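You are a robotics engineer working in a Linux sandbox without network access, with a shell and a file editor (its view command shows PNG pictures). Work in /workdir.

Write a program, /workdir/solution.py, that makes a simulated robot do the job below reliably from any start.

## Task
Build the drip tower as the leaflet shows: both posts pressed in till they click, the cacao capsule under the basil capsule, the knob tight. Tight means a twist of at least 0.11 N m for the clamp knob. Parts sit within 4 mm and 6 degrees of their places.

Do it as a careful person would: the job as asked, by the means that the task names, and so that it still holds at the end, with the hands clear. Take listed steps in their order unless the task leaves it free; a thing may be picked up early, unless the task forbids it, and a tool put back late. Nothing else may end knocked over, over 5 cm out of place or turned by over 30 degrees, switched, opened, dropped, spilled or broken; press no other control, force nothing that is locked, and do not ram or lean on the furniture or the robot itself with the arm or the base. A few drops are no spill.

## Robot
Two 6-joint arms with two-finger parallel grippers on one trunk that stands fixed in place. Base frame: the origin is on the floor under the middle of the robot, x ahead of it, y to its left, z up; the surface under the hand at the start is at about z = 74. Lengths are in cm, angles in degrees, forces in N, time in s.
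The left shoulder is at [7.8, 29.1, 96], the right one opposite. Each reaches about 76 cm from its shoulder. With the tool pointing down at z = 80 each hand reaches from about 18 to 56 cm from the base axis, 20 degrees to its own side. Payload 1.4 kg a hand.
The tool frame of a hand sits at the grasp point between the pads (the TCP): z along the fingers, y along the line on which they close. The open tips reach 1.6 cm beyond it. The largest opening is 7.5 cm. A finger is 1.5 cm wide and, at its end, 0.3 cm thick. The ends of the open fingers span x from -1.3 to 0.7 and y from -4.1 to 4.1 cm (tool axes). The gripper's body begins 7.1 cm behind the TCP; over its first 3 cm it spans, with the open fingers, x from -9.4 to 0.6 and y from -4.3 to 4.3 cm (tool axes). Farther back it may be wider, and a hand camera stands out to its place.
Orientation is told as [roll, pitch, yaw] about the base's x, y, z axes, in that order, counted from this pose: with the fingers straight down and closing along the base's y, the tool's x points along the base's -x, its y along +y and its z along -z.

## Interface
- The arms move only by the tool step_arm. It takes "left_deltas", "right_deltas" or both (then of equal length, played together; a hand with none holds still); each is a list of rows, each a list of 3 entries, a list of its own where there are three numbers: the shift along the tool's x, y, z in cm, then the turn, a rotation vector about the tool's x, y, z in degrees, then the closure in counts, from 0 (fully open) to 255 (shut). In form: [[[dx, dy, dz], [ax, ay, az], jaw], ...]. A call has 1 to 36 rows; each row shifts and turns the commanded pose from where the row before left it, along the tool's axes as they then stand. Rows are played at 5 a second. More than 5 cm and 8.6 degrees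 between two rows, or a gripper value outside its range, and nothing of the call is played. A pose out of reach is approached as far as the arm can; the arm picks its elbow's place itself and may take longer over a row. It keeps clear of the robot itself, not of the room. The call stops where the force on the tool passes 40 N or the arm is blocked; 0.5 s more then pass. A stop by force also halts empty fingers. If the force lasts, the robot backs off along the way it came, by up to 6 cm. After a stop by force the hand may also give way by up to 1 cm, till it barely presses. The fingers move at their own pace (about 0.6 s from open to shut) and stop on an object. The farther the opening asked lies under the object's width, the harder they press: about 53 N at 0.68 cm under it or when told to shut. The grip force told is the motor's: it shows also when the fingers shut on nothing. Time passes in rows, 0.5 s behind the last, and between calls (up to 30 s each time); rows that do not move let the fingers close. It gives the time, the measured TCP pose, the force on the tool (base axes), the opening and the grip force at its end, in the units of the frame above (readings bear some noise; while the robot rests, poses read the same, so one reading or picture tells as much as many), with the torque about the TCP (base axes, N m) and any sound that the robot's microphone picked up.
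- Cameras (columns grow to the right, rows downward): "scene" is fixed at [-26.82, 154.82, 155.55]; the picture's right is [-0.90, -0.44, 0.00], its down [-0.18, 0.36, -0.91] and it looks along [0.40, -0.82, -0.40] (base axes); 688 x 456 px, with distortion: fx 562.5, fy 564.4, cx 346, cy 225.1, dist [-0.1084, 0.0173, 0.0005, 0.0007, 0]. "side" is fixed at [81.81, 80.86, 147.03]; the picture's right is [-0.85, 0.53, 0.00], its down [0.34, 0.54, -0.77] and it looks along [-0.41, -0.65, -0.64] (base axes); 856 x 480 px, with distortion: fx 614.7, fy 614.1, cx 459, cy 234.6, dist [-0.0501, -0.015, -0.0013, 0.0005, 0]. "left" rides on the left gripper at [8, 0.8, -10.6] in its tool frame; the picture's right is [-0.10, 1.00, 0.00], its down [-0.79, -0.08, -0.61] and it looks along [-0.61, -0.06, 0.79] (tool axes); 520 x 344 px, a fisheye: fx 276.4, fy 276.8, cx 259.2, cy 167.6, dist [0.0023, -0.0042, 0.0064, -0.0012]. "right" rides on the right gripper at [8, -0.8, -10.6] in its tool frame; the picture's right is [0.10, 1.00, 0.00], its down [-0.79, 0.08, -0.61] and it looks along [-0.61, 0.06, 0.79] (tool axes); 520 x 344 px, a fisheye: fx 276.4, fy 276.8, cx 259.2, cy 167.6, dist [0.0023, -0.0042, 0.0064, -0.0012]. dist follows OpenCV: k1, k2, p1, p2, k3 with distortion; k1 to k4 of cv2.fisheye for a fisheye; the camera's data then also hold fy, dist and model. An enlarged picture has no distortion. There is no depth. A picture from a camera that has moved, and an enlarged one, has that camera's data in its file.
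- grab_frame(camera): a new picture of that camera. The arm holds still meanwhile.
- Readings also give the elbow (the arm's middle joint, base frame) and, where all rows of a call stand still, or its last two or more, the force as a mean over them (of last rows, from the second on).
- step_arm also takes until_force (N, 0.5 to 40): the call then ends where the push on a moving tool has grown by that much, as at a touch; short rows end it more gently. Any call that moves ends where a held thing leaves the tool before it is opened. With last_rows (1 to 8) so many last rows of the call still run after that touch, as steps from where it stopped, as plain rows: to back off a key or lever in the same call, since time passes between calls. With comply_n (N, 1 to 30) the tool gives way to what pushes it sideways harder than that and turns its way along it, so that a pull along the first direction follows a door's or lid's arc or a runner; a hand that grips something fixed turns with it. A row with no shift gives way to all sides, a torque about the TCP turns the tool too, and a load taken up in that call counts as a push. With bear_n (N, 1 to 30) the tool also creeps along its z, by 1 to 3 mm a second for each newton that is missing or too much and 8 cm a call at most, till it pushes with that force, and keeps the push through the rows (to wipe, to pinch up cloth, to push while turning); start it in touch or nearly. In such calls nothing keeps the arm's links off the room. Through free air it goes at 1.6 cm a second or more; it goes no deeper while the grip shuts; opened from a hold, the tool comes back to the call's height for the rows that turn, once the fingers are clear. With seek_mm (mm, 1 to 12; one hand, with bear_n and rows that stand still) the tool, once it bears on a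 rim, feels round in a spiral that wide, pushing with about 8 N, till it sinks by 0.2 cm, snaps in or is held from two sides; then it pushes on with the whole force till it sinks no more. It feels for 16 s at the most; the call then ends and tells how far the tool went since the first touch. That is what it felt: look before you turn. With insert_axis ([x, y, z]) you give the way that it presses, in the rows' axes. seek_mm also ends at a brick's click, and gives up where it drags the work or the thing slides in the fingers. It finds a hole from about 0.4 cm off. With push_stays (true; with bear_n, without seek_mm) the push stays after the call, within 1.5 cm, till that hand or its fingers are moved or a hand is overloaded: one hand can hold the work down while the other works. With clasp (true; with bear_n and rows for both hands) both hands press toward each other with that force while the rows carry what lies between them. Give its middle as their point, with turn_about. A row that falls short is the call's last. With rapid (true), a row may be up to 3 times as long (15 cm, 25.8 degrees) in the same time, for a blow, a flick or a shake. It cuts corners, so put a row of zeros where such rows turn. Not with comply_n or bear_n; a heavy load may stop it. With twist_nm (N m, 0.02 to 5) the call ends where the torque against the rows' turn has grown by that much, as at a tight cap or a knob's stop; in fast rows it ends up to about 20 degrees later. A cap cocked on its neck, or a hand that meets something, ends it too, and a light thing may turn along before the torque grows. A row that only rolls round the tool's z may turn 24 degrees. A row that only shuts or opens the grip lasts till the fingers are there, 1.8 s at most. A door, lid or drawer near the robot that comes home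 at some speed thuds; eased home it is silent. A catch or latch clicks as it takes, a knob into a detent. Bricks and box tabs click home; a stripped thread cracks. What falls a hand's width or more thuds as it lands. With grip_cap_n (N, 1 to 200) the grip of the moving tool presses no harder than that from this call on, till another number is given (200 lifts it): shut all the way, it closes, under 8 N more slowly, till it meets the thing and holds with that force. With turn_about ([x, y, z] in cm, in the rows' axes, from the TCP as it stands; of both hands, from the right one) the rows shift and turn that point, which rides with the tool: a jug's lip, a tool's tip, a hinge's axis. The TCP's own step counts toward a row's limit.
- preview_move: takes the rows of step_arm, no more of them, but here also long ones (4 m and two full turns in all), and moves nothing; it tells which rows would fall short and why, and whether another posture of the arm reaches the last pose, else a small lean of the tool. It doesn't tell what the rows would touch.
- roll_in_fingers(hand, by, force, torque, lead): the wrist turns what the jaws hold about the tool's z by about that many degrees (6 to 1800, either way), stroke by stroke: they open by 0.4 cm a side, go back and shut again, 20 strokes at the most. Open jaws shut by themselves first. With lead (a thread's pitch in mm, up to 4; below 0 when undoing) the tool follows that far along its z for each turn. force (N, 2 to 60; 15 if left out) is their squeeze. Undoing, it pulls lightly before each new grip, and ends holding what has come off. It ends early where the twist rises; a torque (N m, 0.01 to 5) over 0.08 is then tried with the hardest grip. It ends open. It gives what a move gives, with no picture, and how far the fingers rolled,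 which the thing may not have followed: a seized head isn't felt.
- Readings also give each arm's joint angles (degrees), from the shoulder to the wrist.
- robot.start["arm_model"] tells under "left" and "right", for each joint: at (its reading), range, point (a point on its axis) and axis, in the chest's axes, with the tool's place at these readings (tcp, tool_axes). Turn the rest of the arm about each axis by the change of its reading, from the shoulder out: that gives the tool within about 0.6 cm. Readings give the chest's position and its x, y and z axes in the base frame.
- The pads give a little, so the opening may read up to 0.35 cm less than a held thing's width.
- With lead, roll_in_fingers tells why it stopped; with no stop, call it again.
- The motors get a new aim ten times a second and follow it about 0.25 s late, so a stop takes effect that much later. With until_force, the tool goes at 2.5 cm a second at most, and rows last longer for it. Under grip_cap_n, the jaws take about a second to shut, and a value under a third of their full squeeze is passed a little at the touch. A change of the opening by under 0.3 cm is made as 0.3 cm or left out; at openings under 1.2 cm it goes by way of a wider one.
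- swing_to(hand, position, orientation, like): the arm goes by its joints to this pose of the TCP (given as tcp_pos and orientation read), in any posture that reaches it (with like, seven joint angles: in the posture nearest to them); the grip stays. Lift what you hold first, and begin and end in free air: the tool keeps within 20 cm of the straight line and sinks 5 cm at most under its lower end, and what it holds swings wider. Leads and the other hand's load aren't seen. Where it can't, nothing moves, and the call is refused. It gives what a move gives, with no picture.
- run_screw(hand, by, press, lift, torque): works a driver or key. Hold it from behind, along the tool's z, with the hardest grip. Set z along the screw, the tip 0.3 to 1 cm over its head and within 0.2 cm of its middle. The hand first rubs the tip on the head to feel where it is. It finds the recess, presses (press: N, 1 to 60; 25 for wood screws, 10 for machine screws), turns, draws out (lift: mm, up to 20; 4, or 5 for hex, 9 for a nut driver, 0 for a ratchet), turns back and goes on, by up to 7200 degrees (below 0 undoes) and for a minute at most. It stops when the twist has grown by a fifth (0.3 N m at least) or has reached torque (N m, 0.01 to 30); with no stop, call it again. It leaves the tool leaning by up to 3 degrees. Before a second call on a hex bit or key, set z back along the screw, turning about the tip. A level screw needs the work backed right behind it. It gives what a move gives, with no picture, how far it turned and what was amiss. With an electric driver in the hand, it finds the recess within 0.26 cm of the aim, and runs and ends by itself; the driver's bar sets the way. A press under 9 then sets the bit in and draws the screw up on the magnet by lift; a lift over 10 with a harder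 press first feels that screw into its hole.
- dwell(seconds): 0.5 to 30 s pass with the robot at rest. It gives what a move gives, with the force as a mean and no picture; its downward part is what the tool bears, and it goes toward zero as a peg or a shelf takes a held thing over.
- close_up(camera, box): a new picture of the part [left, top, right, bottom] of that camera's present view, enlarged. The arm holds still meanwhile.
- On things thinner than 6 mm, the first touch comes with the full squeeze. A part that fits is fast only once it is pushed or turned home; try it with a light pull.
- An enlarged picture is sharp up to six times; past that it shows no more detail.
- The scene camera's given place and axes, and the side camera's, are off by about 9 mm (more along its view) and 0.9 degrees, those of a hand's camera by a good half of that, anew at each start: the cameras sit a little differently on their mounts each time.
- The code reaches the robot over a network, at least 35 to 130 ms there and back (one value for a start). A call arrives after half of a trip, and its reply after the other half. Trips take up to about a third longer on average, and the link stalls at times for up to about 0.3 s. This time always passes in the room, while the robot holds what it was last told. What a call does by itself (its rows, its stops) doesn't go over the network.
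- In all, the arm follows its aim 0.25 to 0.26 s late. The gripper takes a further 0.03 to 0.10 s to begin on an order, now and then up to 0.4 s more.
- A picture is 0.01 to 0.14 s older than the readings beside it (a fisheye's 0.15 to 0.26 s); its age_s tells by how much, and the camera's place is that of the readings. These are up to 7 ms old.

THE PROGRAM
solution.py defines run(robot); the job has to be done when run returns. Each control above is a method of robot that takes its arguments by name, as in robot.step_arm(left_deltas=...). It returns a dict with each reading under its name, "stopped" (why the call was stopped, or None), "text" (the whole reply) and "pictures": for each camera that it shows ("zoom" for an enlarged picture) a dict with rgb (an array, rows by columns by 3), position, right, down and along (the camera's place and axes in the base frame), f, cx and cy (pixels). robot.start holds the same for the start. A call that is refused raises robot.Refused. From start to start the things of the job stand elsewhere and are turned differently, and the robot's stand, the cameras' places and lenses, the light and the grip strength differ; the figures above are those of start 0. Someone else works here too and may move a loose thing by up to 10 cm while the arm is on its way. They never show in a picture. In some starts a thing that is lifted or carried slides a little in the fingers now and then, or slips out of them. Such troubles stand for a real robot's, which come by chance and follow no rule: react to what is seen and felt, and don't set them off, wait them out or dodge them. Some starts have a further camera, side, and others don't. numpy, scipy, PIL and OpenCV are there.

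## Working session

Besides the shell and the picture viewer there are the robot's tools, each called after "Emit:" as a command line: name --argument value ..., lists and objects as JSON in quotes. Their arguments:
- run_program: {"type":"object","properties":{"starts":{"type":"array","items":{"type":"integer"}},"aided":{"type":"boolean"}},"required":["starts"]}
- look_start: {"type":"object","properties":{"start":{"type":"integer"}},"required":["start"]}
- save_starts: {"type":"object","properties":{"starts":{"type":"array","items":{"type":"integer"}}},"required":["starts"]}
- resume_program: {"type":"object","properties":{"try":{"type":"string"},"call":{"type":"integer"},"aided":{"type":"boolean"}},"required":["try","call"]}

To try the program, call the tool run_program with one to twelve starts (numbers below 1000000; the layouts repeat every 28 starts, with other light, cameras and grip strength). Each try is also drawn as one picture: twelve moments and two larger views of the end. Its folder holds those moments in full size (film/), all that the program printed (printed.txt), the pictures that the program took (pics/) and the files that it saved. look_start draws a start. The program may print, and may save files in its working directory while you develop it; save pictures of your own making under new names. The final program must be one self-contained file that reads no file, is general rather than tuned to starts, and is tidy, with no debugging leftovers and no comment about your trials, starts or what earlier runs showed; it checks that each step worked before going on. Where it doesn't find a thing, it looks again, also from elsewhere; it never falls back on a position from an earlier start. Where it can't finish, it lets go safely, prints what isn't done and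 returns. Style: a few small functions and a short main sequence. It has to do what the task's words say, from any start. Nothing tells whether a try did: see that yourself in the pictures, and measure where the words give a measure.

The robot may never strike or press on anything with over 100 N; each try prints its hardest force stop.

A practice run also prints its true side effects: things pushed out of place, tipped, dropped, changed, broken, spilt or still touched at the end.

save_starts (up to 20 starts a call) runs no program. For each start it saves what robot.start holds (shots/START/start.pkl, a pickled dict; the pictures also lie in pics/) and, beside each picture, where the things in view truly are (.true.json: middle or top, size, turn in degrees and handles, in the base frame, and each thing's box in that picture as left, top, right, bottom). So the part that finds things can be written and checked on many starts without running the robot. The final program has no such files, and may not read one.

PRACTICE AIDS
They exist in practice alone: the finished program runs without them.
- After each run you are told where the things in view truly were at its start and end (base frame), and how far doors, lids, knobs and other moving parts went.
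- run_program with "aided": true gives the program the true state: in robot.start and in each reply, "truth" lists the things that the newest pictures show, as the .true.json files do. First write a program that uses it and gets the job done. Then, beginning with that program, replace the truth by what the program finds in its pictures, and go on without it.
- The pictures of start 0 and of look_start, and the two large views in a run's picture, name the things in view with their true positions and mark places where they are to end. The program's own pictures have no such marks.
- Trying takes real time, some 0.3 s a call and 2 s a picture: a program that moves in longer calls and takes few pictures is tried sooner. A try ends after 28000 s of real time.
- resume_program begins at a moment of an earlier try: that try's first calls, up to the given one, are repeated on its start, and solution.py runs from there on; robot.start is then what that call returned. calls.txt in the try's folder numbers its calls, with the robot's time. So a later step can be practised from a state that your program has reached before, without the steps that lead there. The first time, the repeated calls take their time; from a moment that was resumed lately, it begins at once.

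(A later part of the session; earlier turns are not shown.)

```bash
cd /workdir; cat src/h_find.py src/i_look.py
```

```text
# ---------------------------------------------------------------- finding the things

SURVEY = [  # swing from the shoulder (outward), distance from it, height, the tool's turn beyond the swing, its tilt
    (28, 26, 96, 10, -4), (-5, 23, 94, -25, -10), (-45, 28, 96, 15, -3), (-48, 40, 100, 25, 8), (-30, 47, 100, -15, 18),
    (-22, 36, 101, 0, 14), (-8, 46, 99, 22, 15), (8, 36, 100, -15, 12), (20, 44, 100, -5, 16)]
UPPER_HALVES = (30, 0, 280, 230), (240, 0, 490, 230)
WHOLE_TABLE = (16, -64), (88, 72)
USUAL_SCORE = {FLASK: .76, GLASS: .82, RESERVOIR: .8, LID: .88, SPREADER: .9, KNOB: .9}
TINTS = {  # a ring on the part, and the range of its tint there, beyond the table's
    CACAO: (ring(1.3, 2.1), (.15, -1), (2, 2)), BASIL: (ring(1.3, 2.1), (-2, .3), (-.1, 2)),
    RESERVOIR: (ring(3.1, 3.2), (-1, .3), (2, 2))}


class TopView:
    """What several views show of level planes over a region of the table, with the known things left out."""
    CELL, BORDER = .2, 120

    def __init__(self, views, region, known=()):
        self.origin = np.array(region[0], float)
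        self.cells = (np.subtract(region[1], region[0]) / self.CELL / 8).astype(int) * 8
        self.sources, self.fields = [], {}
        for view in views:
            masks = [view.picture.mask(thing.shape.solids, inv(view.camera) @ thing.pose) for thing in known]
            self.sources.append((view.picture, view.camera, np.min([view.free] + masks, 0)))

    def place(self, row, column):
        return self.origin + self.CELL * np.array([row, column])

    def planes(self, height):
        """For each view, the plane at this height as an image (rows along x), and how much each cell counts."""
        grid = np.moveaxis(np.mgrid[3.5:self.cells[0]:8, 3.5:self.cells[1]:8], 0, -1) * self.CELL + self.origin
        points = np.dstack([grid, np.full(grid.shape[:2], TABLE + height)])
        for picture, camera, free in self.sources:
            seen = apply(inv(camera), points)
            maps = np.dstack([picture.pixels(seen), 1 / (1 + (norm(seen, axis=2) / 40) ** 6)]).astype(np.float32)
            u, v, weight = cv2.split(cv2.resize(maps, tuple(self.cells[::-1])))
            yield cv2.remap(picture.smooth, u, v, cv2.INTER_LINEAR), weight * cv2.remap(free, u, v, cv2.INTER_NEAREST)

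    def field(self, height):
        """The two layers of the views' mean edge field in the plane at this height, with an empty border."""
        if height not in self.fields:
            total, weights = 0, .05
            for image, weight in self.planes(height):
                total, weights = total + edge_field(image) * weight[..., None], weights + weight
            field = cv2.GaussianBlur(total / weights[..., None], (0, 0), .8)
            self.fields[height] = [np.pad(layer, self.BORDER) for layer in cv2.split(field)]
        return self.fields[height]

    def candidates(self, shape, count):
        """The poses on the table at which an upright shape's level edges show best."""
        level = np.abs(shape.directions[:, Z]) < .01
        yaws, stride = (np.arange(0, 360, 5), 2) if shape.symmetry < 4 else ([0], 1)
        points, directions, scores = shape.points[level][::stride], shape.directions[level][::stride], []
        for yaw in yaws:
            spots, tangents, score = apply(turn(Z, yaw), points), apply(turn(Z, yaw), directions), 0
            starts = np.round(spots[:, :2] / self.CELL).astype(int) + self.BORDER
            for (i, j), z, (a, b) in zip(starts, spots[:, Z], doubled(tangents)):
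                window = np.s_[i:i + self.cells[0]:stride, j:j + self.cells[1]:stride]
                score = score + a * self.field(round(z * 4) / 4)[0][window] - b * self.field(round(z * 4) / 4)[1][window]
            scores.append(score)
        which = np.argmax(scores, 0)
        return [shift(*self.place(stride * i, stride * j), TABLE) @ turn(Z, yaws[which[i, j]])
                for i, j in peaks(np.max(scores, 0), 11, count)]

    def busy_spots(self, count):
        """The places with the most edges, not counting long straight lines."""
        total, weights = 0, .05
        for image, weight in self.planes(2):
            field = edge_field(image, 3) * weight[..., None]
            lines = norm(cv2.GaussianBlur(field, (0, 0), 30), axis=2)
            total = total + cv2.GaussianBlur(norm(field, axis=2), (0, 0), 10) - 2 * lines
            weights = weights + cv2.blur(weight, (31, 31))
        return [self.place(i, j) for i, j in peaks(total / weights, 31, count)]


def peaks(image, size, count):
    rows, columns = np.nonzero(image == cv2.dilate(image, np.ones((size, size), np.uint8)))
    order = np.argsort(-image[rows, columns])[:count]
    return zip(rows[order], columns[order])


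def survey(arm):
    """Views of the arm's side of the table: from each free place a whole picture and two enlarged ones."""
    views = []
    for swing, distance, height, extra, tilt in SURVEY:
        place = shoulder(arm.side) @ turn(Z, swing * arm.side) @ shift(distance, 0, height - 96)
        T = place @ pointing(extra * arm.side, tilt)
        if arm.room(arm.joints_for(T), arm.scene.obstacles(arm)) > 3:
            arm.travel(T)
            views += [arm.snap(box) for box in (None, *UPPER_HALVES)]
    arm.park()
    return views


def wood_patches(view):
    """Poses for the base where a view shows a red-brown patch of about its size."""
    top = TopView([view], WHOLE_TABLE)
    image, weight = next(top.planes(2.95))
    tint = np.log(image[..., 0] + 5) - np.log(image[..., 2] + 5)
    for level in np.percentile(tint[weight > .1], 35) + [.2, .35, .5]:
        wood = cv2.morphologyEx(((tint > level) & (weight > .02)).astype(np.uint8), cv2.MORPH_OPEN, np.ones((13, 13)))
        for contour in cv2.findContours(wood, cv2.RETR_EXTERNAL, cv2.CHAIN_APPROX_SIMPLE)[0]:
            middle, sides, angle = cv2.minAreaRect(contour[..., ::-1].copy())
            short, long = np.sort(sides) * top.CELL
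            if 8 < short < 16 and 14 < long < 27:
                for yaw in np.array([0, 180]) + angle + 90 * (sides[0] < sides[1]):
                    yield shift(*top.place(*middle), TABLE) @ turn(Z, yaw)


def find_base(scene, views):
    """Looks for the base with one arm that is not calibrated yet."""
    base, fits = scene[BASE], []
    for view in views:
        for T in wood_patches(view):
            with view:
                guess, prior = inv(view.arm.camera) @ T, np.diag(spread(1.2, 2, 4, 4) ** 2)
                fit = Fit(view.picture, base.shape, guess, prior, scene.screens(view.arm, [base]))
            if fit.score > .65 and fit.count > 100 and (not base.known or abs(wrap(heading(T) - heading(base.T))) < 45):
                fits.append((fit.score ** 3 * fit.count, fit, view, T))
    if fits:
        _, fit, view, T = max(fits, key=lambda entry: entry[0])
        with view:
            if not base.known:
                base.put(T, spread(20, 0, 0, 30))
            scene.absorb(view.arm, base, fit)


def review(scene, views, things):
    """Corrects the estimate by the things in each of the views. Returns the things' mean score."""
    fits = []
    for view in views:
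        with view:
            fits += scene.watch(view.arm, view.picture, things).values()
    return mean_score(fits)


def mean_score(fits):
    return sum(fit.score * fit.count for fit in fits) / (1 + sum(fit.count for fit in fits if fit.count >= 10))


def tints(picture, pixels):
    """How much more red than green, and green than blue, the pixels are."""
    return -np.diff(np.log(picture.sample(pixels[None])[0] + 8), axis=1)


def table_tint(views):
    points = np.moveaxis(np.mgrid[30:60:2, -45:55:2, TABLE:TABLE + 1], 0, -1).reshape(-1, 3)
    samples = []
    for view in views:
        pixels = view.picture.pixels(apply(inv(view.camera), points))
        samples.append(tints(view.picture, pixels)[view.picture.shows(pixels) & (pixels[:, Y] < 120)])
    return np.median(np.vstack(samples), 0)


def right_colour(views, thing):
    patch, low, high = TINTS.get(thing.name, (ring(1, 0), -9, 9))
    points = apply(thing.pose, patch)
    tint = np.array([tints(v.picture, v.picture.pixels(apply(inv(v.camera), points))) - v.arm.grey for v in views])
    return ((tint > low) & (tint < high)).all(2).mean() > .2 or lean(thing.pose) > 45


def best_views(views, shape, T, count):
    """The views that show a shape at T largest and with little of it behind the fingers."""
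    worth = []
    for view in views:
        points = apply(inv(view.camera) @ T, shape.skin)
        pixels = view.picture.pixels(points)
        column, row = pixels[view.picture.shows(pixels)].astype(int).T
        worth.append((view.free[row, column].sum() / len(points)) ** 2 * view.picture.focal[0] ** .5 / norm(points[0]))
    return [views[i] for i in np.argsort(worth)[::-1][:count] if worth[i] > .25 * max(worth)]


def suppose(scene, thing, T):
    """Takes a thing to rest on the table at about T; a rack with the parts still missing. Returns them all."""
    thing.put(T, spread(.3, .02, .2, 3) if lean(T) < 3 else spread(.4, .15, 3, 6))
    parts = [scene[name] for name in RACKED.get(thing.name, ()) if not scene[name].known]
    for part in parts:
        part.put(T @ RACKED[thing.name][part.name], spread(.1, .05, 1, 2), like=thing)
    return [thing] + parts


def judge(scene, views, thing, T):
    """How well the views together bear out that the thing is at about T; 1 is as well as usual."""
    views, usual = best_views(views, thing.shape, T, 4), USUAL_SCORE.get(thing.name, .95)
    if not views or overlaps(scene, thing, T):
        return 0
    with scene.belief.trial():
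        group = suppose(scene, thing, T)
        if review(scene, views, group) < .7 * usual or not right_colour(views, thing):
            return 0
        return review(scene, views, group) / usual - .1 * (lean(T) > 170)


def overlaps(scene, thing, T):
    others, middle = scene.known([thing]), apply(T, thing.shape.bounds[0])
    if any(norm((apply(other.pose, solid.middle) - middle)[:2]) < 2 for other in others for solid in other.shape.solids):
        return True
    return clearance(as_balls(apply(T, thing.shape.skin)), [(other.shape, other.pose) for other in others], False) < -.45


def accept_best(scene, views, guesses, least):
    """Of guesses (thing and pose), takes the convincing ones, best first."""
    scores = [judge(scene, views, thing, T) for thing, T in guesses]
    for i in np.argsort(scores)[::-1]:
        thing, T = guesses[i]
        if scores[i] > least and not thing.known and not overlaps(scene, thing, T):
            review(scene, best_views(views, thing.shape, T, 6), suppose(scene, thing, T))


def resting_poses(shape):
    """The ways in which a shape can rest on the table, with its middle over the origin."""
    hull = ConvexHull(shape.skin[:, ::2])
    faces = norm(np.diff(hull.points[hull.simplices], axis=1)[:, 0], axis=1)
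    leans = np.degrees(np.arctan2(hull.equations[:, 0], -hull.equations[:, 1]))[faces > 1.2].round()
    for T in turn(Y, np.unique(np.abs(np.r_[0, leans]))):
        T = shift(*-apply(T, shape.bounds[0])[:2], -apply(T, shape.skin)[:, Z].min()) @ T
        yield from turn(Z, np.arange(0, 360, 360 if abs(lean(T) - 90) > 85 and shape.symmetry > 4 else 15)) @ T


def spot_guesses(scene, views, thing, spots):
    """The poses in which the thing fits best near the spots."""
    fits = []
    for spot in spots:
        for view in best_views(views, thing.shape, shift(*spot, TABLE), 1):
            with scene.belief.trial(), view:
                for T in resting_poses(thing.shape):
                    thing.put(shift(*spot, TABLE) @ T, spread(1.2, .1, 2 * (lean(T) > 1), 7))
                    fit = scene.fit(view.arm, view.picture, thing)
                    fits.append((fit.score * (fit.count > 30) + .1 * (lean(T) < 1), view.arm.camera @ fit.T))
    return [(thing, T) for _, T in sorted(fits, key=lambda entry: -entry[0])[:12]]


def upright_guesses(top, things):
    return [(thing, T @ flip) for thing in things if not thing.known for T in top.candidates(thing.shape, 8)
            for flip in turn(Z, [0, 180][:1 + (thing.name == POST_RACK)])]


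def find(scene, views, things, region):
    """Looks for the things in a region of the views: upright first, then fallen over."""
    whole = [view for view in views if view.picture.fisheye is not None]
    for least in (.93, .87):
        accept_best(scene, views, upright_guesses(TopView(whole, region, scene.known()), things), least)
    for thing in things:
        if not thing.known:
            top = TopView(whole, region, scene.known())
            spots = top.busy_spots(int(top.cells.prod() ** .5 / 30))
            accept_best(scene, views, upright_guesses(top, [thing]) + spot_guesses(scene, views, thing, spots), .82)


def learn_scene(scene, views):
    """Calibrates both arms on the base, ties the frame of the room to it, and finds all other things."""
    for arm in scene.arms:
        own = [view for view in views if view.arm is arm and view.picture.fisheye is not None]
        for view in own[:2]:
            with view:
                scene.watch_fingers(arm, view.picture)
        find_base(scene, own)
        arm.grey = table_tint(own)
    if scene[BASE].known:
        review(scene, [view for view in views if view.picture.fisheye is not None] * 2, [scene[BASE]])
        scene.belief.update(lambda: (np.zeros(6), scene[BASE].slopes()), 1e-6 * np.eye(6))
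        racked = [name for parts in RACKED.values() for name in parts]
        find(scene, views, [t for t in scene.things.values() if not t.known and t.name not in racked], WHOLE_TABLE)
        review(scene, views, scene.known())


# ---------------------------------------------------------------- close looks

class Lost(Trouble):
    """A thing is not where it was seen last."""

    def __init__(self, thing):
        super().__init__(f'the {thing.name} is not where it was')
        self.thing = thing


def zoom(arm, point, radius):
    """A view enlarged to a ball round the point."""
    seen = apply(inv(arm.camera), point)
    centre = arm.lens.pixels(seen)
    half = np.clip(1.15 * radius / norm(seen) * arm.lens.focal[0], 55, 170)
    centre = centre.clip(half + 1, arm.lens.size - half - 1)
    return arm.snap(np.r_[centre - half, centre + half])


def look(arm, point, radius, first=()):
    """Corrects the estimate by a close look round the point, beginning with the things in first. Returns the fits."""
    near = [thing for thing in arm.scene.known(first) if norm(thing.middle - point) < radius + thing.shape.bounds[1] + 3]
    return arm.scene.watch(arm, zoom(arm, point, radius).picture, [*first, *near])


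def is_seen(thing, fit):
    return fit.score > .72 * USUAL_SCORE.get(thing.name, .95)


def viewpoint(arm, point, things, avoid=(), tilt=35):
    """A free pose from which the arm sees the things round the point, across the lines of sight in avoid."""
    scene = arm.scene
    azimuths, tilts, distances = (a.ravel() for a in np.meshgrid(np.arange(-150, 151, 10), np.arange(-5, 66, 10), (9, 13, 19)))
    tools = shift(*point) @ pointing(azimuths, tilts) @ shift(z=-distances)
    q, eyes = arm.joints_for(tools), apply(tools, arm.mount.T[None, :3, 3])[:, 0]
    sights = (point - eyes) / norm(point - eyes, axis=1, keepdims=True)
    costs = ((tilts - tilt) / 30) ** 2 + distances / 10 + norm((q - arm.q) * TRAVEL, axis=1) / 100
    costs += sum(3 * (sights @ line / norm(line)) ** 4 for line in avoid)
    usable = np.flatnonzero(joint_room(q) > 6)
    usable = usable[arm.room(q[usable], scene.obstacles(arm)) > 3]
    if not len(usable):
        raise Trouble(f'the {arm.name} arm finds no place to look from')
    usable = usable[np.argsort(costs[usable])[:40]]
    screens = [(shape, T, -.05) for shape, T in scene.obstacles(arm)]
    for thing in things:
        points = apply(thing.pose, thing.shape.points)
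        points = points[np.argsort(norm(points - point, axis=1))[:50]]
        costs[usable] += [4 * hidden(points, eye, screens).mean() for eye in eyes[usable]]
    return tools[usable[np.argmin(costs[usable])]]


def nearest_arm(scene, point):
    return min(scene.arms, key=lambda arm: bool(arm.held) * 100 + norm(arm.root.T[:2, 3] - point[:2]))


def views_round(arm, point, radius):
    """Whole and enlarged views of the table round a point, from three places."""
    views, sights = [], []
    for _ in range(3):
        arm.travel(viewpoint(arm, point + [0, 0, 5], [], sights, tilt=10))
        views += [arm.snap(), zoom(arm, point, radius)]
        sights.append(point - arm.camera[:3, 3])
    return views


def check_neighbours(scene, views):
    """Forgets the loose things that no longer show where the views should show them."""
    for thing in scene.known(scene.built):
        clear = [v for v in best_views(views, thing.shape, thing.pose, 3) if norm(v.camera[:3, 3] - thing.middle) < 40]
        fits = []
        for view in clear:
            with view:
                fits.append(scene.fit(view.arm, view.picture, thing))
        fits = [fit for fit in fits if fit.count > .3 * len(thing.shape.points)]
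        if fits and not thing.holder and not any(is_seen(thing, fit) for fit in fits):
            thing.known = False


def search(scene, thing):
    """Finds a lost thing again: round its last place first, then all over the table."""
    point = np.r_[thing.middle[:2], TABLE + 2]
    thing.put(thing.pose, np.zeros(6))
    rack = next((scene[name] for name, parts in RACKED.items() if thing.name in parts), None)
    thing.known, arm = False, nearest_arm(scene, point)
    arm.other.park()
    arm.opening = FULL_OPENING
    views = views_round(arm, point, 12)
    for region in ((point[:2] - 15, point[:2] + 15), WHOLE_TABLE):
        if region is WHOLE_TABLE:
            arm.park()
            views = [view for arm in scene.arms if not arm.held for view in survey(arm)]
        check_neighbours(scene, views)
        if rack and rack.known:
            accept_best(scene, views, [(thing, rack.pose @ RACKED[rack.name][thing.name])], .85)
        find(scene, views, [t for t in scene.things.values() if not t.known], region)
        if thing.known:
            return
    raise Trouble(f'the {thing.name} cannot be found')
```

```bash
cd /workdir; cat src/j_grasp.py src/k_handle.py src/l_base.py src/m_build.py src/z_main.py
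```

```text
# ---------------------------------------------------------------- choosing grasps

def grip(z, width, x=0, azimuth=0, out=0):
    """Where the pads meet a part and how wide it is there; the part's z stays in the hand's middle plane."""
    return shift(x, 0, z) @ turn(Z, azimuth) @ shift(y=out), width


def arm_grips(neck):
    return [grip(.75, 1.7, neck, azimuth) for azimuth in (0, 180)] + [grip(.9, 3.1, 0, azimuth) for azimuth in (90, -90)]


def ring_grips(radius):
    return [grip(.75, .73, ARM_REACH, azimuth, out) for azimuth in range(0, 360, 20) for out in (radius, -radius)
            if out * np.sin(azimuth * DEG) < 2]


GRIPS = {  # the squeeze and the grips
    FLASK: (25, [grip(2.7, 5.7), grip(6.1, 3.1)]), FUNNEL: (20, [grip(2.6, 4.9)]), GLASS: (25, [grip(5.5, 5.14)]),
    RESERVOIR: (25, [grip(5.2, 5.72), grip(6.2, 5.72)]), FILTER: (25, [grip(6.4, .5)]), CACAO: (15, [grip(1.6, 4.28)]),
    BASIL: (15, [grip(1.6, 4.28)]), SPREADER: (20, [grip(1.1, 5.15)]), LID: (20, [grip(1.1, 5.7)]),
    KNOB: (30, [grip(1.9, 3)]), NEEDLE: (20, [grip(7.45, 1.65)]), SMALL_ARM: (60, arm_grips(3.4)),
    LARGE_ARM: (60, arm_grips(3.2)), LONG_POST: (60, [grip(z, 2.7) for z in (7, 9.5, 12)]),
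    SHORT_POST: (60, [grip(z, 2.7) for z in (6, 8.5)])}
ROUGH_GRIPS = {SMALL_ARM: ring_grips(3.1), LARGE_ARM: ring_grips(3.4)}  # good enough for a move on the table
TILTS = np.r_[-10:60:5, 60:121:10]
STAND_OFF = 7
Grasp = namedtuple('Grasp', 'cost arm T width')  # T is the tool's pose in the part's frame


def alike(shape):
    """The turns that leave a shape as it is."""
    return turn(Z, np.arange(shape.symmetry) * 360 / shape.symmetry)


def opening_for(width):
    return min(max(width + 1.7, 2.6), FULL_OPENING)


def grasp_costs(arm, thing, P, grasps, width, rise, obstacles):
    """How awkward it is to take or leave the thing at P with each of the grasps; inf where it can't be done."""
    tools = P @ grasps
    q = arm.joints_for(np.array([tools, tools @ shift(z=-3), tools @ shift(z=-STAND_OFF), shift(z=rise) @ tools]))
    room, costs = joint_room(q).min(0), np.full(grasps.shape[:-2], np.inf)
    usable = room > 4
    if usable.any():
        q = q[:, usable]
        balls = arm.balls(q, opening_for(width))
        gaps = np.minimum(clearance(balls, obstacles, False).min(0), 2 * clearance(balls[:3], [(thing.shape, P)], False).min(0))
        over_table = balls[0, ..., Z] - balls[0, ..., 3] - TABLE - .7 * (balls[0, ..., 3] > 0)
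        free = (gaps > .15) & (over_table.min(-1) > .05)
        costs[usable] = np.where(free, .5 / np.maximum(gaps, .1) + 12 / room[usable] + ((q[0, :, 4] - 90) / 50) ** 2
                                 + (q[0, :, 5] / 100) ** 2 + ((180 - lean(tools[usable]) - 15) / 35) ** 2, np.inf)
    return costs


def rise_from(scene, thing, P):
    """How far the thing has to be lifted from P to come free."""
    heights = np.arange(2, 13)
    free = clearance(carry(shift(z=heights) @ P, as_balls(thing.shape.skin)), scene.furniture([thing])) > 1
    return heights[free.argmax()]


def ways_to_take(scene, thing, grips, obstacles):
    """The grasps by which the thing can be taken: the best one for each arm, grip and tilt."""
    ways, rise = [], rise_from(scene, thing, thing.pose)
    for arm, (place, width) in itertools.product(scene.arms, grips):
        grasps = alike(thing.shape) @ place @ pointing(0, TILTS[:, None]) @ inv(PAD)
        costs = grasp_costs(arm, thing, thing.pose, grasps, width, rise, obstacles)
        ways += [Grasp(row.min(), arm, T[row.argmin()], width) for row, T in zip(costs, grasps) if row.min() < np.inf]
    return sorted(ways, key=lambda way: way.cost)


def plan_transfer(scene, thing, ways, P, rise):
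    """Of the ways to take the thing, the best one by which it can also be left at P, coming from rise above."""
    best, obstacles = Grasp(np.inf, None, None, 0), scene.furniture([thing])
    for way in ways:
        if way.cost < best.cost:
            cost = way.cost + grasp_costs(way.arm, thing, P, alike(thing.shape) @ way.T, way.width, rise, obstacles).min()
            best = min(best, way._replace(cost=cost), key=lambda plan: plan.cost)
    return best if best.arm else None


def best_turn(arm, thing, P, rise):
    """Of the turns that leave the held thing as it is, the one that suits the hand best at P."""
    turns = alike(thing.shape)
    costs = grasp_costs(arm, thing, P, turns @ inv(thing.T), arm.width, rise, arm.scene.furniture())
    if not np.isfinite(costs).any():
        raise Trouble(f'the {thing.name} cannot be set down as it is held')
    return turns[costs.argmin()]


def rest_places(scene, thing, keep_out):
    """Poses on free parts of the table, best first: near, roomy, upright, and turned the way the tower needs."""
    spots = shift(*np.mgrid[34:53:3, -44:47:3].reshape(2, -1), TABLE)
    ways = [(abs(yaw) / 15, turn(Z, 180 + yaw)) for yaw in (range(-135, 136, 15) if thing.shape.symmetry == 1 else [0])]
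    if lean(thing.pose) > 10:
        ways += [(6 + abs(yaw) / 15, turn(Z, 180 + yaw) @ turn(Y, lean(thing.pose))) for yaw in range(-120, 121, 30)]
    places = []
    for cost, way in ways:
        poses = spots @ shift(*-apply(way, thing.shape.bounds[0])[:2], -apply(way, thing.shape.skin)[:, Z].min()) @ way
        balls = carry(poses, np.c_[thing.shape.skin, np.full(len(thing.shape.skin), 2)])
        gaps = 2 + clearance(balls, scene.furniture([thing]) + keep_out, False)
        radii = np.min([norm(spots[:, :2, 3] - arm.root.T[:2, 3], axis=1) for arm in scene.arms], 0)
        costs = cost + 12 / np.maximum(gaps, .1) + norm(spots[:, :3, 3] - thing.middle, axis=1) / 15 + np.abs(radii - 38) / 8
        costs += 20 * (balls[..., X].min(1) < 29)
        places += [(costs[i], poses[i]) for i in np.argsort(costs)[:25] if gaps[i] > 2]
    return [P for _, P in sorted(places, key=lambda place: place[0])]


# ---------------------------------------------------------------- taking and leaving a part

SLIP = spread(.15, .15, 2, 2)


def sight(arm, thing, sigma):
    """A close look at a thing that may have moved by about sigma."""
    radius = thing.shape.bounds[1] + 1.5
    thing.shake(sigma)
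    if not is_seen(thing, look(arm, thing.middle, radius, [thing])[thing]):
        thing.shake(4 * sigma)
        if not is_seen(thing, look(arm, thing.middle, radius + 2, [thing])[thing]):
            raise Lost(thing)


def take(thing, grasp):
    """Picks the thing up and lifts it free."""
    arm, scene = grasp.arm, grasp.arm.scene
    arm.other.park()
    arm.opening, rise = opening_for(grasp.width), rise_from(scene, thing, thing.pose)
    arm.travel(thing.pose @ grasp.T @ shift(z=-STAND_OFF))
    sight(arm, thing, spread(.15, .02, .3, 2) if lean(thing.pose) < 4 else SLIP)
    arm.aim(thing.pose @ grasp.T @ shift(z=-2.5), 1.5)
    sight(arm, thing, spread(.03, .01, .1, .3))
    arm.slide(thing.pose @ grasp.T, .6)
    arm.grip(GRIPS[thing.name][0])
    if not -.5 < arm.width - grasp.width < .35:
        let_go(arm, grasp.width)
        raise Lost(thing)
    thing.put(thing.pose, spread(.1, .05, 1, 1.5), like=thing, holder=arm)
    arm.slide(shift(z=rise) @ arm.pose, .7)
    sight(arm, thing, SLIP / 2)


def let_go(arm, width):
    """Opens the hand and draws it back."""
    arm.relax()
    if thing := arm.held:
        thing.put(thing.pose, spread(.06, .06, .7, .7), like=thing)
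    arm.set_opening(opening_for(width))
    arm.slide(arm.pose @ shift(z=-STAND_OFF))


def lower(arm, P, up, most, least=3):
    """Lowers the held thing along up till it bears on P with the least force. Returns how far above P it stays.

    Where it sticks on the way, it is wiggled, and pressed with the most force at most.
    """
    thing, force, step = arm.held, 0, .4

    def height():
        return (thing.pose - P)[:3, 3] @ up
    while force <= most and height() > -.6 and (height() > .25 or force < least):
        before = height()
        arm.slide(shift(*(before - step) * up) @ P @ inv(thing.T), .3, arm.load(P[:3, 3], -force * up))
        if force > 2 and before - height() < step / 2:
            arm.wiggle(thing.pose[:3, 3], .3 + force / 30, 3 * (thing.shape.symmetry < 24))
        stuck = before - height() < step / 2
        force, step = (force + 1.5, .3) if stuck else (max(force - 1.5, 0), np.clip(height(), .3, min(step + .1, 1)))
    return height()


def put_down(arm, thing, P):
    """Sets the held thing on the table at P."""
    P = P @ best_turn(arm, thing, P, 3)
    arm.travel(shift(z=3) @ P @ inv(thing.T))
    sight(arm, thing, SLIP)
    arm.aim(shift(z=.8) @ P @ inv(thing.T), .6)
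    lower(arm, P, np.array([0, 0, 1]), 3)
    let_go(arm, arm.width)
    sight(arm, thing, SLIP)


def set_aside(scene, thing, keep_out=()):
    """Moves a loose thing to a free and handy place on the table, or else a neighbour that is in the way."""
    grips = GRIPS[thing.name][1] + ROUGH_GRIPS.get(thing.name, [])
    ways = ways_to_take(scene, thing, grips, scene.furniture([thing]))
    for P in rest_places(scene, thing, list(keep_out))[:200] if ways else ():
        if grasp := plan_transfer(scene, thing, ways, P, 3):
            take(thing, grasp)
            return put_down(grasp.arm, thing, P)
    for other in sorted(scene.loose([thing]), key=lambda other: norm(other.middle - thing.middle))[:3]:
        if len(ways_to_take(scene, thing, grips, scene.furniture([thing, other]))) > len(ways):
            return set_aside(scene, other, [*keep_out, (Shape().solid(ring(9, -5), ring(9, 5)), shift(*thing.middle))])
    raise Trouble(f'the {thing.name} cannot be taken from where it is')


# ---------------------------------------------------------------- drawing the base into the reach of both arms

BASE_GOAL = np.array([39, -4, 180])
BASE_METRIC = np.array([1, 1, 9 * DEG])  # weighs x, y and yaw as friction does
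BASE_WALL = 2.8                          # between the recess and a long side
BASE_HOLDS = np.array([shift(RECESS_X, y, 2.4 + .3 * np.sin(tilt * DEG)) @ pointing(azimuth, tilt) @ shift(-.4, 0, -1.45)
                       for y in (4.4, -4.4) for azimuth in (0, 180) for tilt in range(0, 66, 5)])


def flat_pose(place):
    return shift(place[..., 0], place[..., 1], TABLE) @ turn(Z, place[..., 2])


def flat_place(thing):
    return np.r_[thing.pose[:2, 3], heading(thing.pose) % 360]


def base_gaps(places, thing):
    """How near the base comes to the thing at each of its places (x, y, yaw)."""
    points = apply(thing.pose, thing.shape.skin)
    local = apply(inv(flat_pose(places)), points[points[:, Z] < TABLE + 8][::2])
    return norm((np.abs(local[..., :2]) - [10, 5.8]).clip(0), axis=-1).min(-1)


def plan_drag(scene):
    """A way for the base (rows of x, y, yaw) that passes the racks, and the loose things that are in that way."""
    base, random = scene[BASE], np.random.default_rng(0)
    start = flat_place(base)
    offsets = random.uniform(-1, 1, (1500, 3)) * [2.5, 4, 12]
    goals = BASE_GOAL + offsets
    vias = start + (goals - start) * random.uniform(-.2, 1.2, (1500, 3)).clip(0, 1) + random.normal(0, 1, (1500, 3)) * [3, 5, 0]
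    vias[:, 0] = vias[:, 0].clip(34, max(start[0], 45))
    ways = np.concatenate([np.linspace(start, vias, 10, False), np.linspace(vias, goals, 10)]).swapaxes(0, 1)
    costs = norm(np.diff(ways, axis=1) * [1, 1, .2], axis=2).sum(1) / 25 + norm(offsets / [2.5, 4, 12], axis=1) / 2
    blocks = {}
    for thing in scene.known([base]):
        gaps = base_gaps(ways, thing)
        need = np.minimum(np.linspace(gaps[0, 0] - .3, gaps[0, 0] + 6, 20), np.r_[[2] * 19, 3])
        blocks[thing] = (gaps < need).any(1)
        costs += blocks[thing] * (100 if thing not in scene.loose() else 2 if thing.name == RESERVOIR else 1)
    best = costs.argmin()
    if costs[best] > 100:
        raise Trouble('there is no free way for the base')
    return ways[best], [thing for thing in blocks if blocks[thing][best]]


def fine(way):
    """The way in steps of at most 1 cm."""
    along = np.r_[0, norm(np.diff(way, axis=0) * BASE_METRIC, axis=1).cumsum()]
    return np.array([np.interp(np.linspace(0, along[-1], int(along[-1]) + 2), along, c) for c in way.T]).T


def plan_stroke(scene, way):
    """The arm, and its pose in the base's frame, that can follow most of the way; and for how many steps."""
    plans, tools = [], flat_pose(way)[:, None] @ BASE_HOLDS
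    for arm in scene.arms:
        q = arm.joints_for(np.concatenate([tools[:1] @ shift(z=-5), tools]))
        usable = np.minimum.accumulate(joint_room(q) > 10)
        usable[usable] = clearance(arm.balls(q[usable], 4.5), scene.furniture([scene[BASE]])) > 1
        counts = np.minimum.accumulate(usable).sum(0) - 1
        worth = np.minimum(counts, 25) / (1 + ((170 - lean(BASE_HOLDS)) / 25) ** 2 + 10 / joint_room(q[1]).clip(1))
        worth *= counts >= min(4, len(way))
        plans.append((worth.max(), arm, BASE_HOLDS[worth.argmax()], counts[worth.argmax()]))
    worth, *plan = max(plans, key=lambda plan: plan[0])
    if worth <= 0:
        raise Trouble('the base cannot be reached')
    return plan


def draw_along(arm, base, way):
    """Draws the held base along the way, a centimetre at a time, with no more force than it takes."""
    force = 6
    for _ in range(len(way) + 12):
        place = flat_place(base)
        move = way[min(norm((way - place) * BASE_METRIC, axis=1).argmin() + 3, len(way) - 1)] - place
        length = norm(move * BASE_METRIC)
        if length < 1 or force > 26 or abs(arm.width - BASE_WALL) > .6:
            return
        x, y, torque = force * move / length * BASE_METRIC ** 2 / [1, 1, DEG]
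        load = arm.load(base.middle, (x, y, 0), (0, 0, torque)) + arm.load(arm.pose[:3, 3], (0, 0, -2))
        arm.slide(flat_pose(place + move / length) @ inv(base.T), load=load)
        force += np.clip(2.5 - 2.5 * norm((flat_place(base) - place) * BASE_METRIC), -2, 2)


def drag(arm, base, hold, way):
    """Pinches the base by the wall of its recess and draws it along the way."""
    arm.other.park()
    arm.opening = opening_for(BASE_WALL)
    arm.travel(base.pose @ hold @ shift(z=-5))
    sight(arm, base, spread(.15, 0, 0, 1))
    arm.aim(shift(z=1.2) @ base.pose @ hold)
    arm.slide(shift(z=-.3) @ base.pose @ hold, .3)
    arm.grip(60)
    base.put(base.pose, spread(.1, 0, 0, 1), like=base, holder=arm)
    arm.relax()
    draw_along(arm, base, way)
    arm.relax()
    base.put(flat_pose(flat_place(base)), spread(.7, 0, 0, 5))
    let_go(arm, BASE_WALL)
    sight(arm, base, spread(.3, 0, 0, 2))


def base_is_near(scene):
    return (np.abs(flat_place(scene[BASE]) - BASE_GOAL) < [4, 6, 17]).all()


def bring_base_nearer(scene):
    """One move toward having the base in place: a thing out of its way, or a stroke."""
    way, blockers = plan_drag(scene)
    if blockers:
        swept = [(SHAPES[BASE], T) for T in flat_pose(way[::-2])]
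        return set_aside(scene, min(blockers, key=lambda thing: thing.middle[X]), swept)
    arm, hold, count = plan_stroke(scene, fine(way))
    drag(arm, scene[BASE], hold, fine(way)[:count])


# ---------------------------------------------------------------- building the tower

Step = namedtuple('Step', 'name support x z entry release')  # entry: how far over its seat the part begins to go in
LEAFLET = [
    Step(FLASK, BASE, RECESS_X, 2.4, .6, 0), Step(FUNNEL, FLASK, 0, 5.6, .9, 0),
    Step(LONG_POST, BASE, SOCKET_X, .94, 2.06, 0), Step(SMALL_ARM, LONG_POST, 0, 13.57, 1.62, 0),
    Step(SHORT_POST, LONG_POST, 0, 13.2, 2, 0), Step(GLASS, SMALL_ARM, ARM_REACH, -2.42, 2.5, 0),
    Step(FILTER, GLASS, 0, 1.2, 5.7, 0), Step(CACAO, FILTER, 0, .5, 6.75, 4.5), Step(BASIL, FILTER, 0, 2.67, 4.58, 2.3),
    Step(SPREADER, GLASS, 0, 6.3, 2.15, 0), Step(LARGE_ARM, SHORT_POST, 0, 10.35, 1.45, 0),
    Step(KNOB, SHORT_POST, 0, 11.94, 1.15, 0), Step(RESERVOIR, LARGE_ARM, ARM_REACH, -2.22, 2.3, 0),
    Step(LID, RESERVOIR, 0, 6.8, .6, 0), Step(NEEDLE, LID, 0, -4.8, 6.4, 0)]
HOVER = .45


def seat(scene, step):
    """Where the part belongs: on its support, and turned as the base is."""
    support = scene[step.support]
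    if support.shape.symmetry > 4:
        return support.pose @ turn(Z, heading(scene[BASE].pose) - heading(support.pose)) @ shift(step.x, 0, step.z)
    turns = support.pose @ alike(support.shape)
    return turns[np.abs(wrap(heading(turns) - heading(scene[BASE].pose))).argmin()] @ shift(step.x, 0, step.z)


def mouth(scene, step):
    return (seat(scene, step) @ shift(z=step.entry))[:3, 3]


def look_from_both_sides(scene, step, point):
    """Returns whether the part showed."""
    thing = scene[step.name]
    fits = [look(arm, point, 5, [scene[step.support], thing])[thing] for arm in scene.arms]
    return any(is_seen(thing, fit) for fit in fits)


def line_up(arm, step, spin):
    """Brings the held part right over its seat, by looking from both sides."""
    scene, thing, doubt = arm.scene, arm.held, SLIP
    for attempt in range(4):
        thing.shake(doubt)
        seen = look_from_both_sides(scene, step, mouth(scene, step) + [0, 0, 1])
        if not seen and doubt[0] > SLIP[0]:
            raise Lost(thing)
        doubt = SLIP / 6 if seen else 4 * SLIP
        P = seat(scene, step) @ shift(z=step.entry + HOVER) @ spin
        miss = between(thing.pose, P)
        if seen and attempt and norm(miss[:2]) < .08 and norm(miss[3:]) < 1.5 * DEG:
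            return
        if seen:
            arm.drop_to(P @ inv(thing.T), thing.T[:3, 3])


def insert(arm, step):
    """Sets the held part into its seat; where it catches on the rim, lifts it and lines it up anew."""
    scene, thing = arm.scene, arm.held
    rise = rise_from(scene, thing, seat(scene, step))
    spin = best_turn(arm, thing, seat(scene, step) @ shift(z=step.release), rise - step.release)
    arm.travel(seat(scene, step) @ shift(z=rise + .5) @ spin @ inv(thing.T))
    arm.aim(seat(scene, step) @ shift(z=step.entry + 1.2) @ spin @ inv(thing.T), .5)
    point = mouth(scene, step)
    arm.other.opening = FULL_OPENING
    arm.other.travel(viewpoint(arm.other, point, [thing, scene[step.support]], [point - arm.camera[:3, 3]]))
    for _ in range(4):
        line_up(arm, step, spin)
        P = seat(scene, step) @ shift(z=step.release) @ spin
        if lower(arm, P, P[:3, Z], 12 if step.name in FIRM else 6, 0 if step.release else 3) < FIRM.get(step.name, .35):
            return P
        arm.slide(P @ shift(z=step.entry + 1.2 - step.release) @ inv(thing.T), .5)
    raise Trouble(f'the {thing.name} does not go in')


FIRM = {LONG_POST: 1.5, SHORT_POST: 1.5, KNOB: 1.5}


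def press_home(arm, P):
    """Presses the held post down, harder and harder, till it clicks."""
    for force in range(12, 40, 3):
        reply = arm.slide(arm.pose, .5, arm.load(P[:3, 3], -force * P[:3, Z]))
        if 'heard' in reply['text']:
            return
    raise Trouble('the post does not click')


def screw_tight(arm, P):
    pass


def check_seated(scene, step):
    thing = scene[step.name]
    thing.put(seat(scene, step) if step.release else thing.pose, spread(.1, .2, 1.5, 1.5), like=thing)
    seen = look_from_both_sides(scene, step, thing.middle)
    miss = inv(seat(scene, step)) @ thing.pose
    if not seen:
        raise Lost(thing)
    if norm(miss[:3, 3]) > .4 or lean(miss) > 5:
        raise Trouble(f'the {thing.name} does not sit right')


def build_in(scene, step):
    """One move toward having the part in its seat: a new grip by way of the table, or the step itself."""
    thing = scene[step.name]
    ways = ways_to_take(scene, thing, GRIPS[step.name][1], scene.furniture([thing]))
    grasp = plan_transfer(scene, thing, ways, seat(scene, step) @ shift(z=step.release), step.entry - step.release + 2.5)
    if not grasp:
        return set_aside(scene, thing)
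    take(thing, grasp)
    P = insert(grasp.arm, step)
    if step.name in (LONG_POST, SHORT_POST):
        press_home(grasp.arm, P)
    if step.name == KNOB:
        screw_tight(grasp.arm, P)
    let_go(grasp.arm, grasp.width)
    check_seated(scene, step)
    scene.built.append(thing)


# ---------------------------------------------------------------- the job

def persist(scene, done, move, tries):
    """Repeats a move till done() holds, finding again whatever gets lost on the way."""
    for _ in range(tries):
        if done():
            return
        try:
            move()
        except Lost as lost:
            search(scene, lost.thing)
    if not done():
        raise Trouble('it took too many tries')


def explore(scene):
    for arm in scene.arms:
        arm.park()
    learn_scene(scene, [view for arm in scene.arms for view in survey(arm)])


def build(scene):
    persist(scene, lambda: base_is_near(scene), lambda: bring_base_nearer(scene), 20)
    for step in LEAFLET:
        persist(scene, lambda: scene[step.name] in scene.built, lambda: build_in(scene, step), 6)
    for arm in scene.arms:
        arm.park()


def run(robot):
    scene = Scene()
    for name in ('left', 'right'):
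        Arm(robot, scene, name)
    explore(scene)
    build(scene)
```

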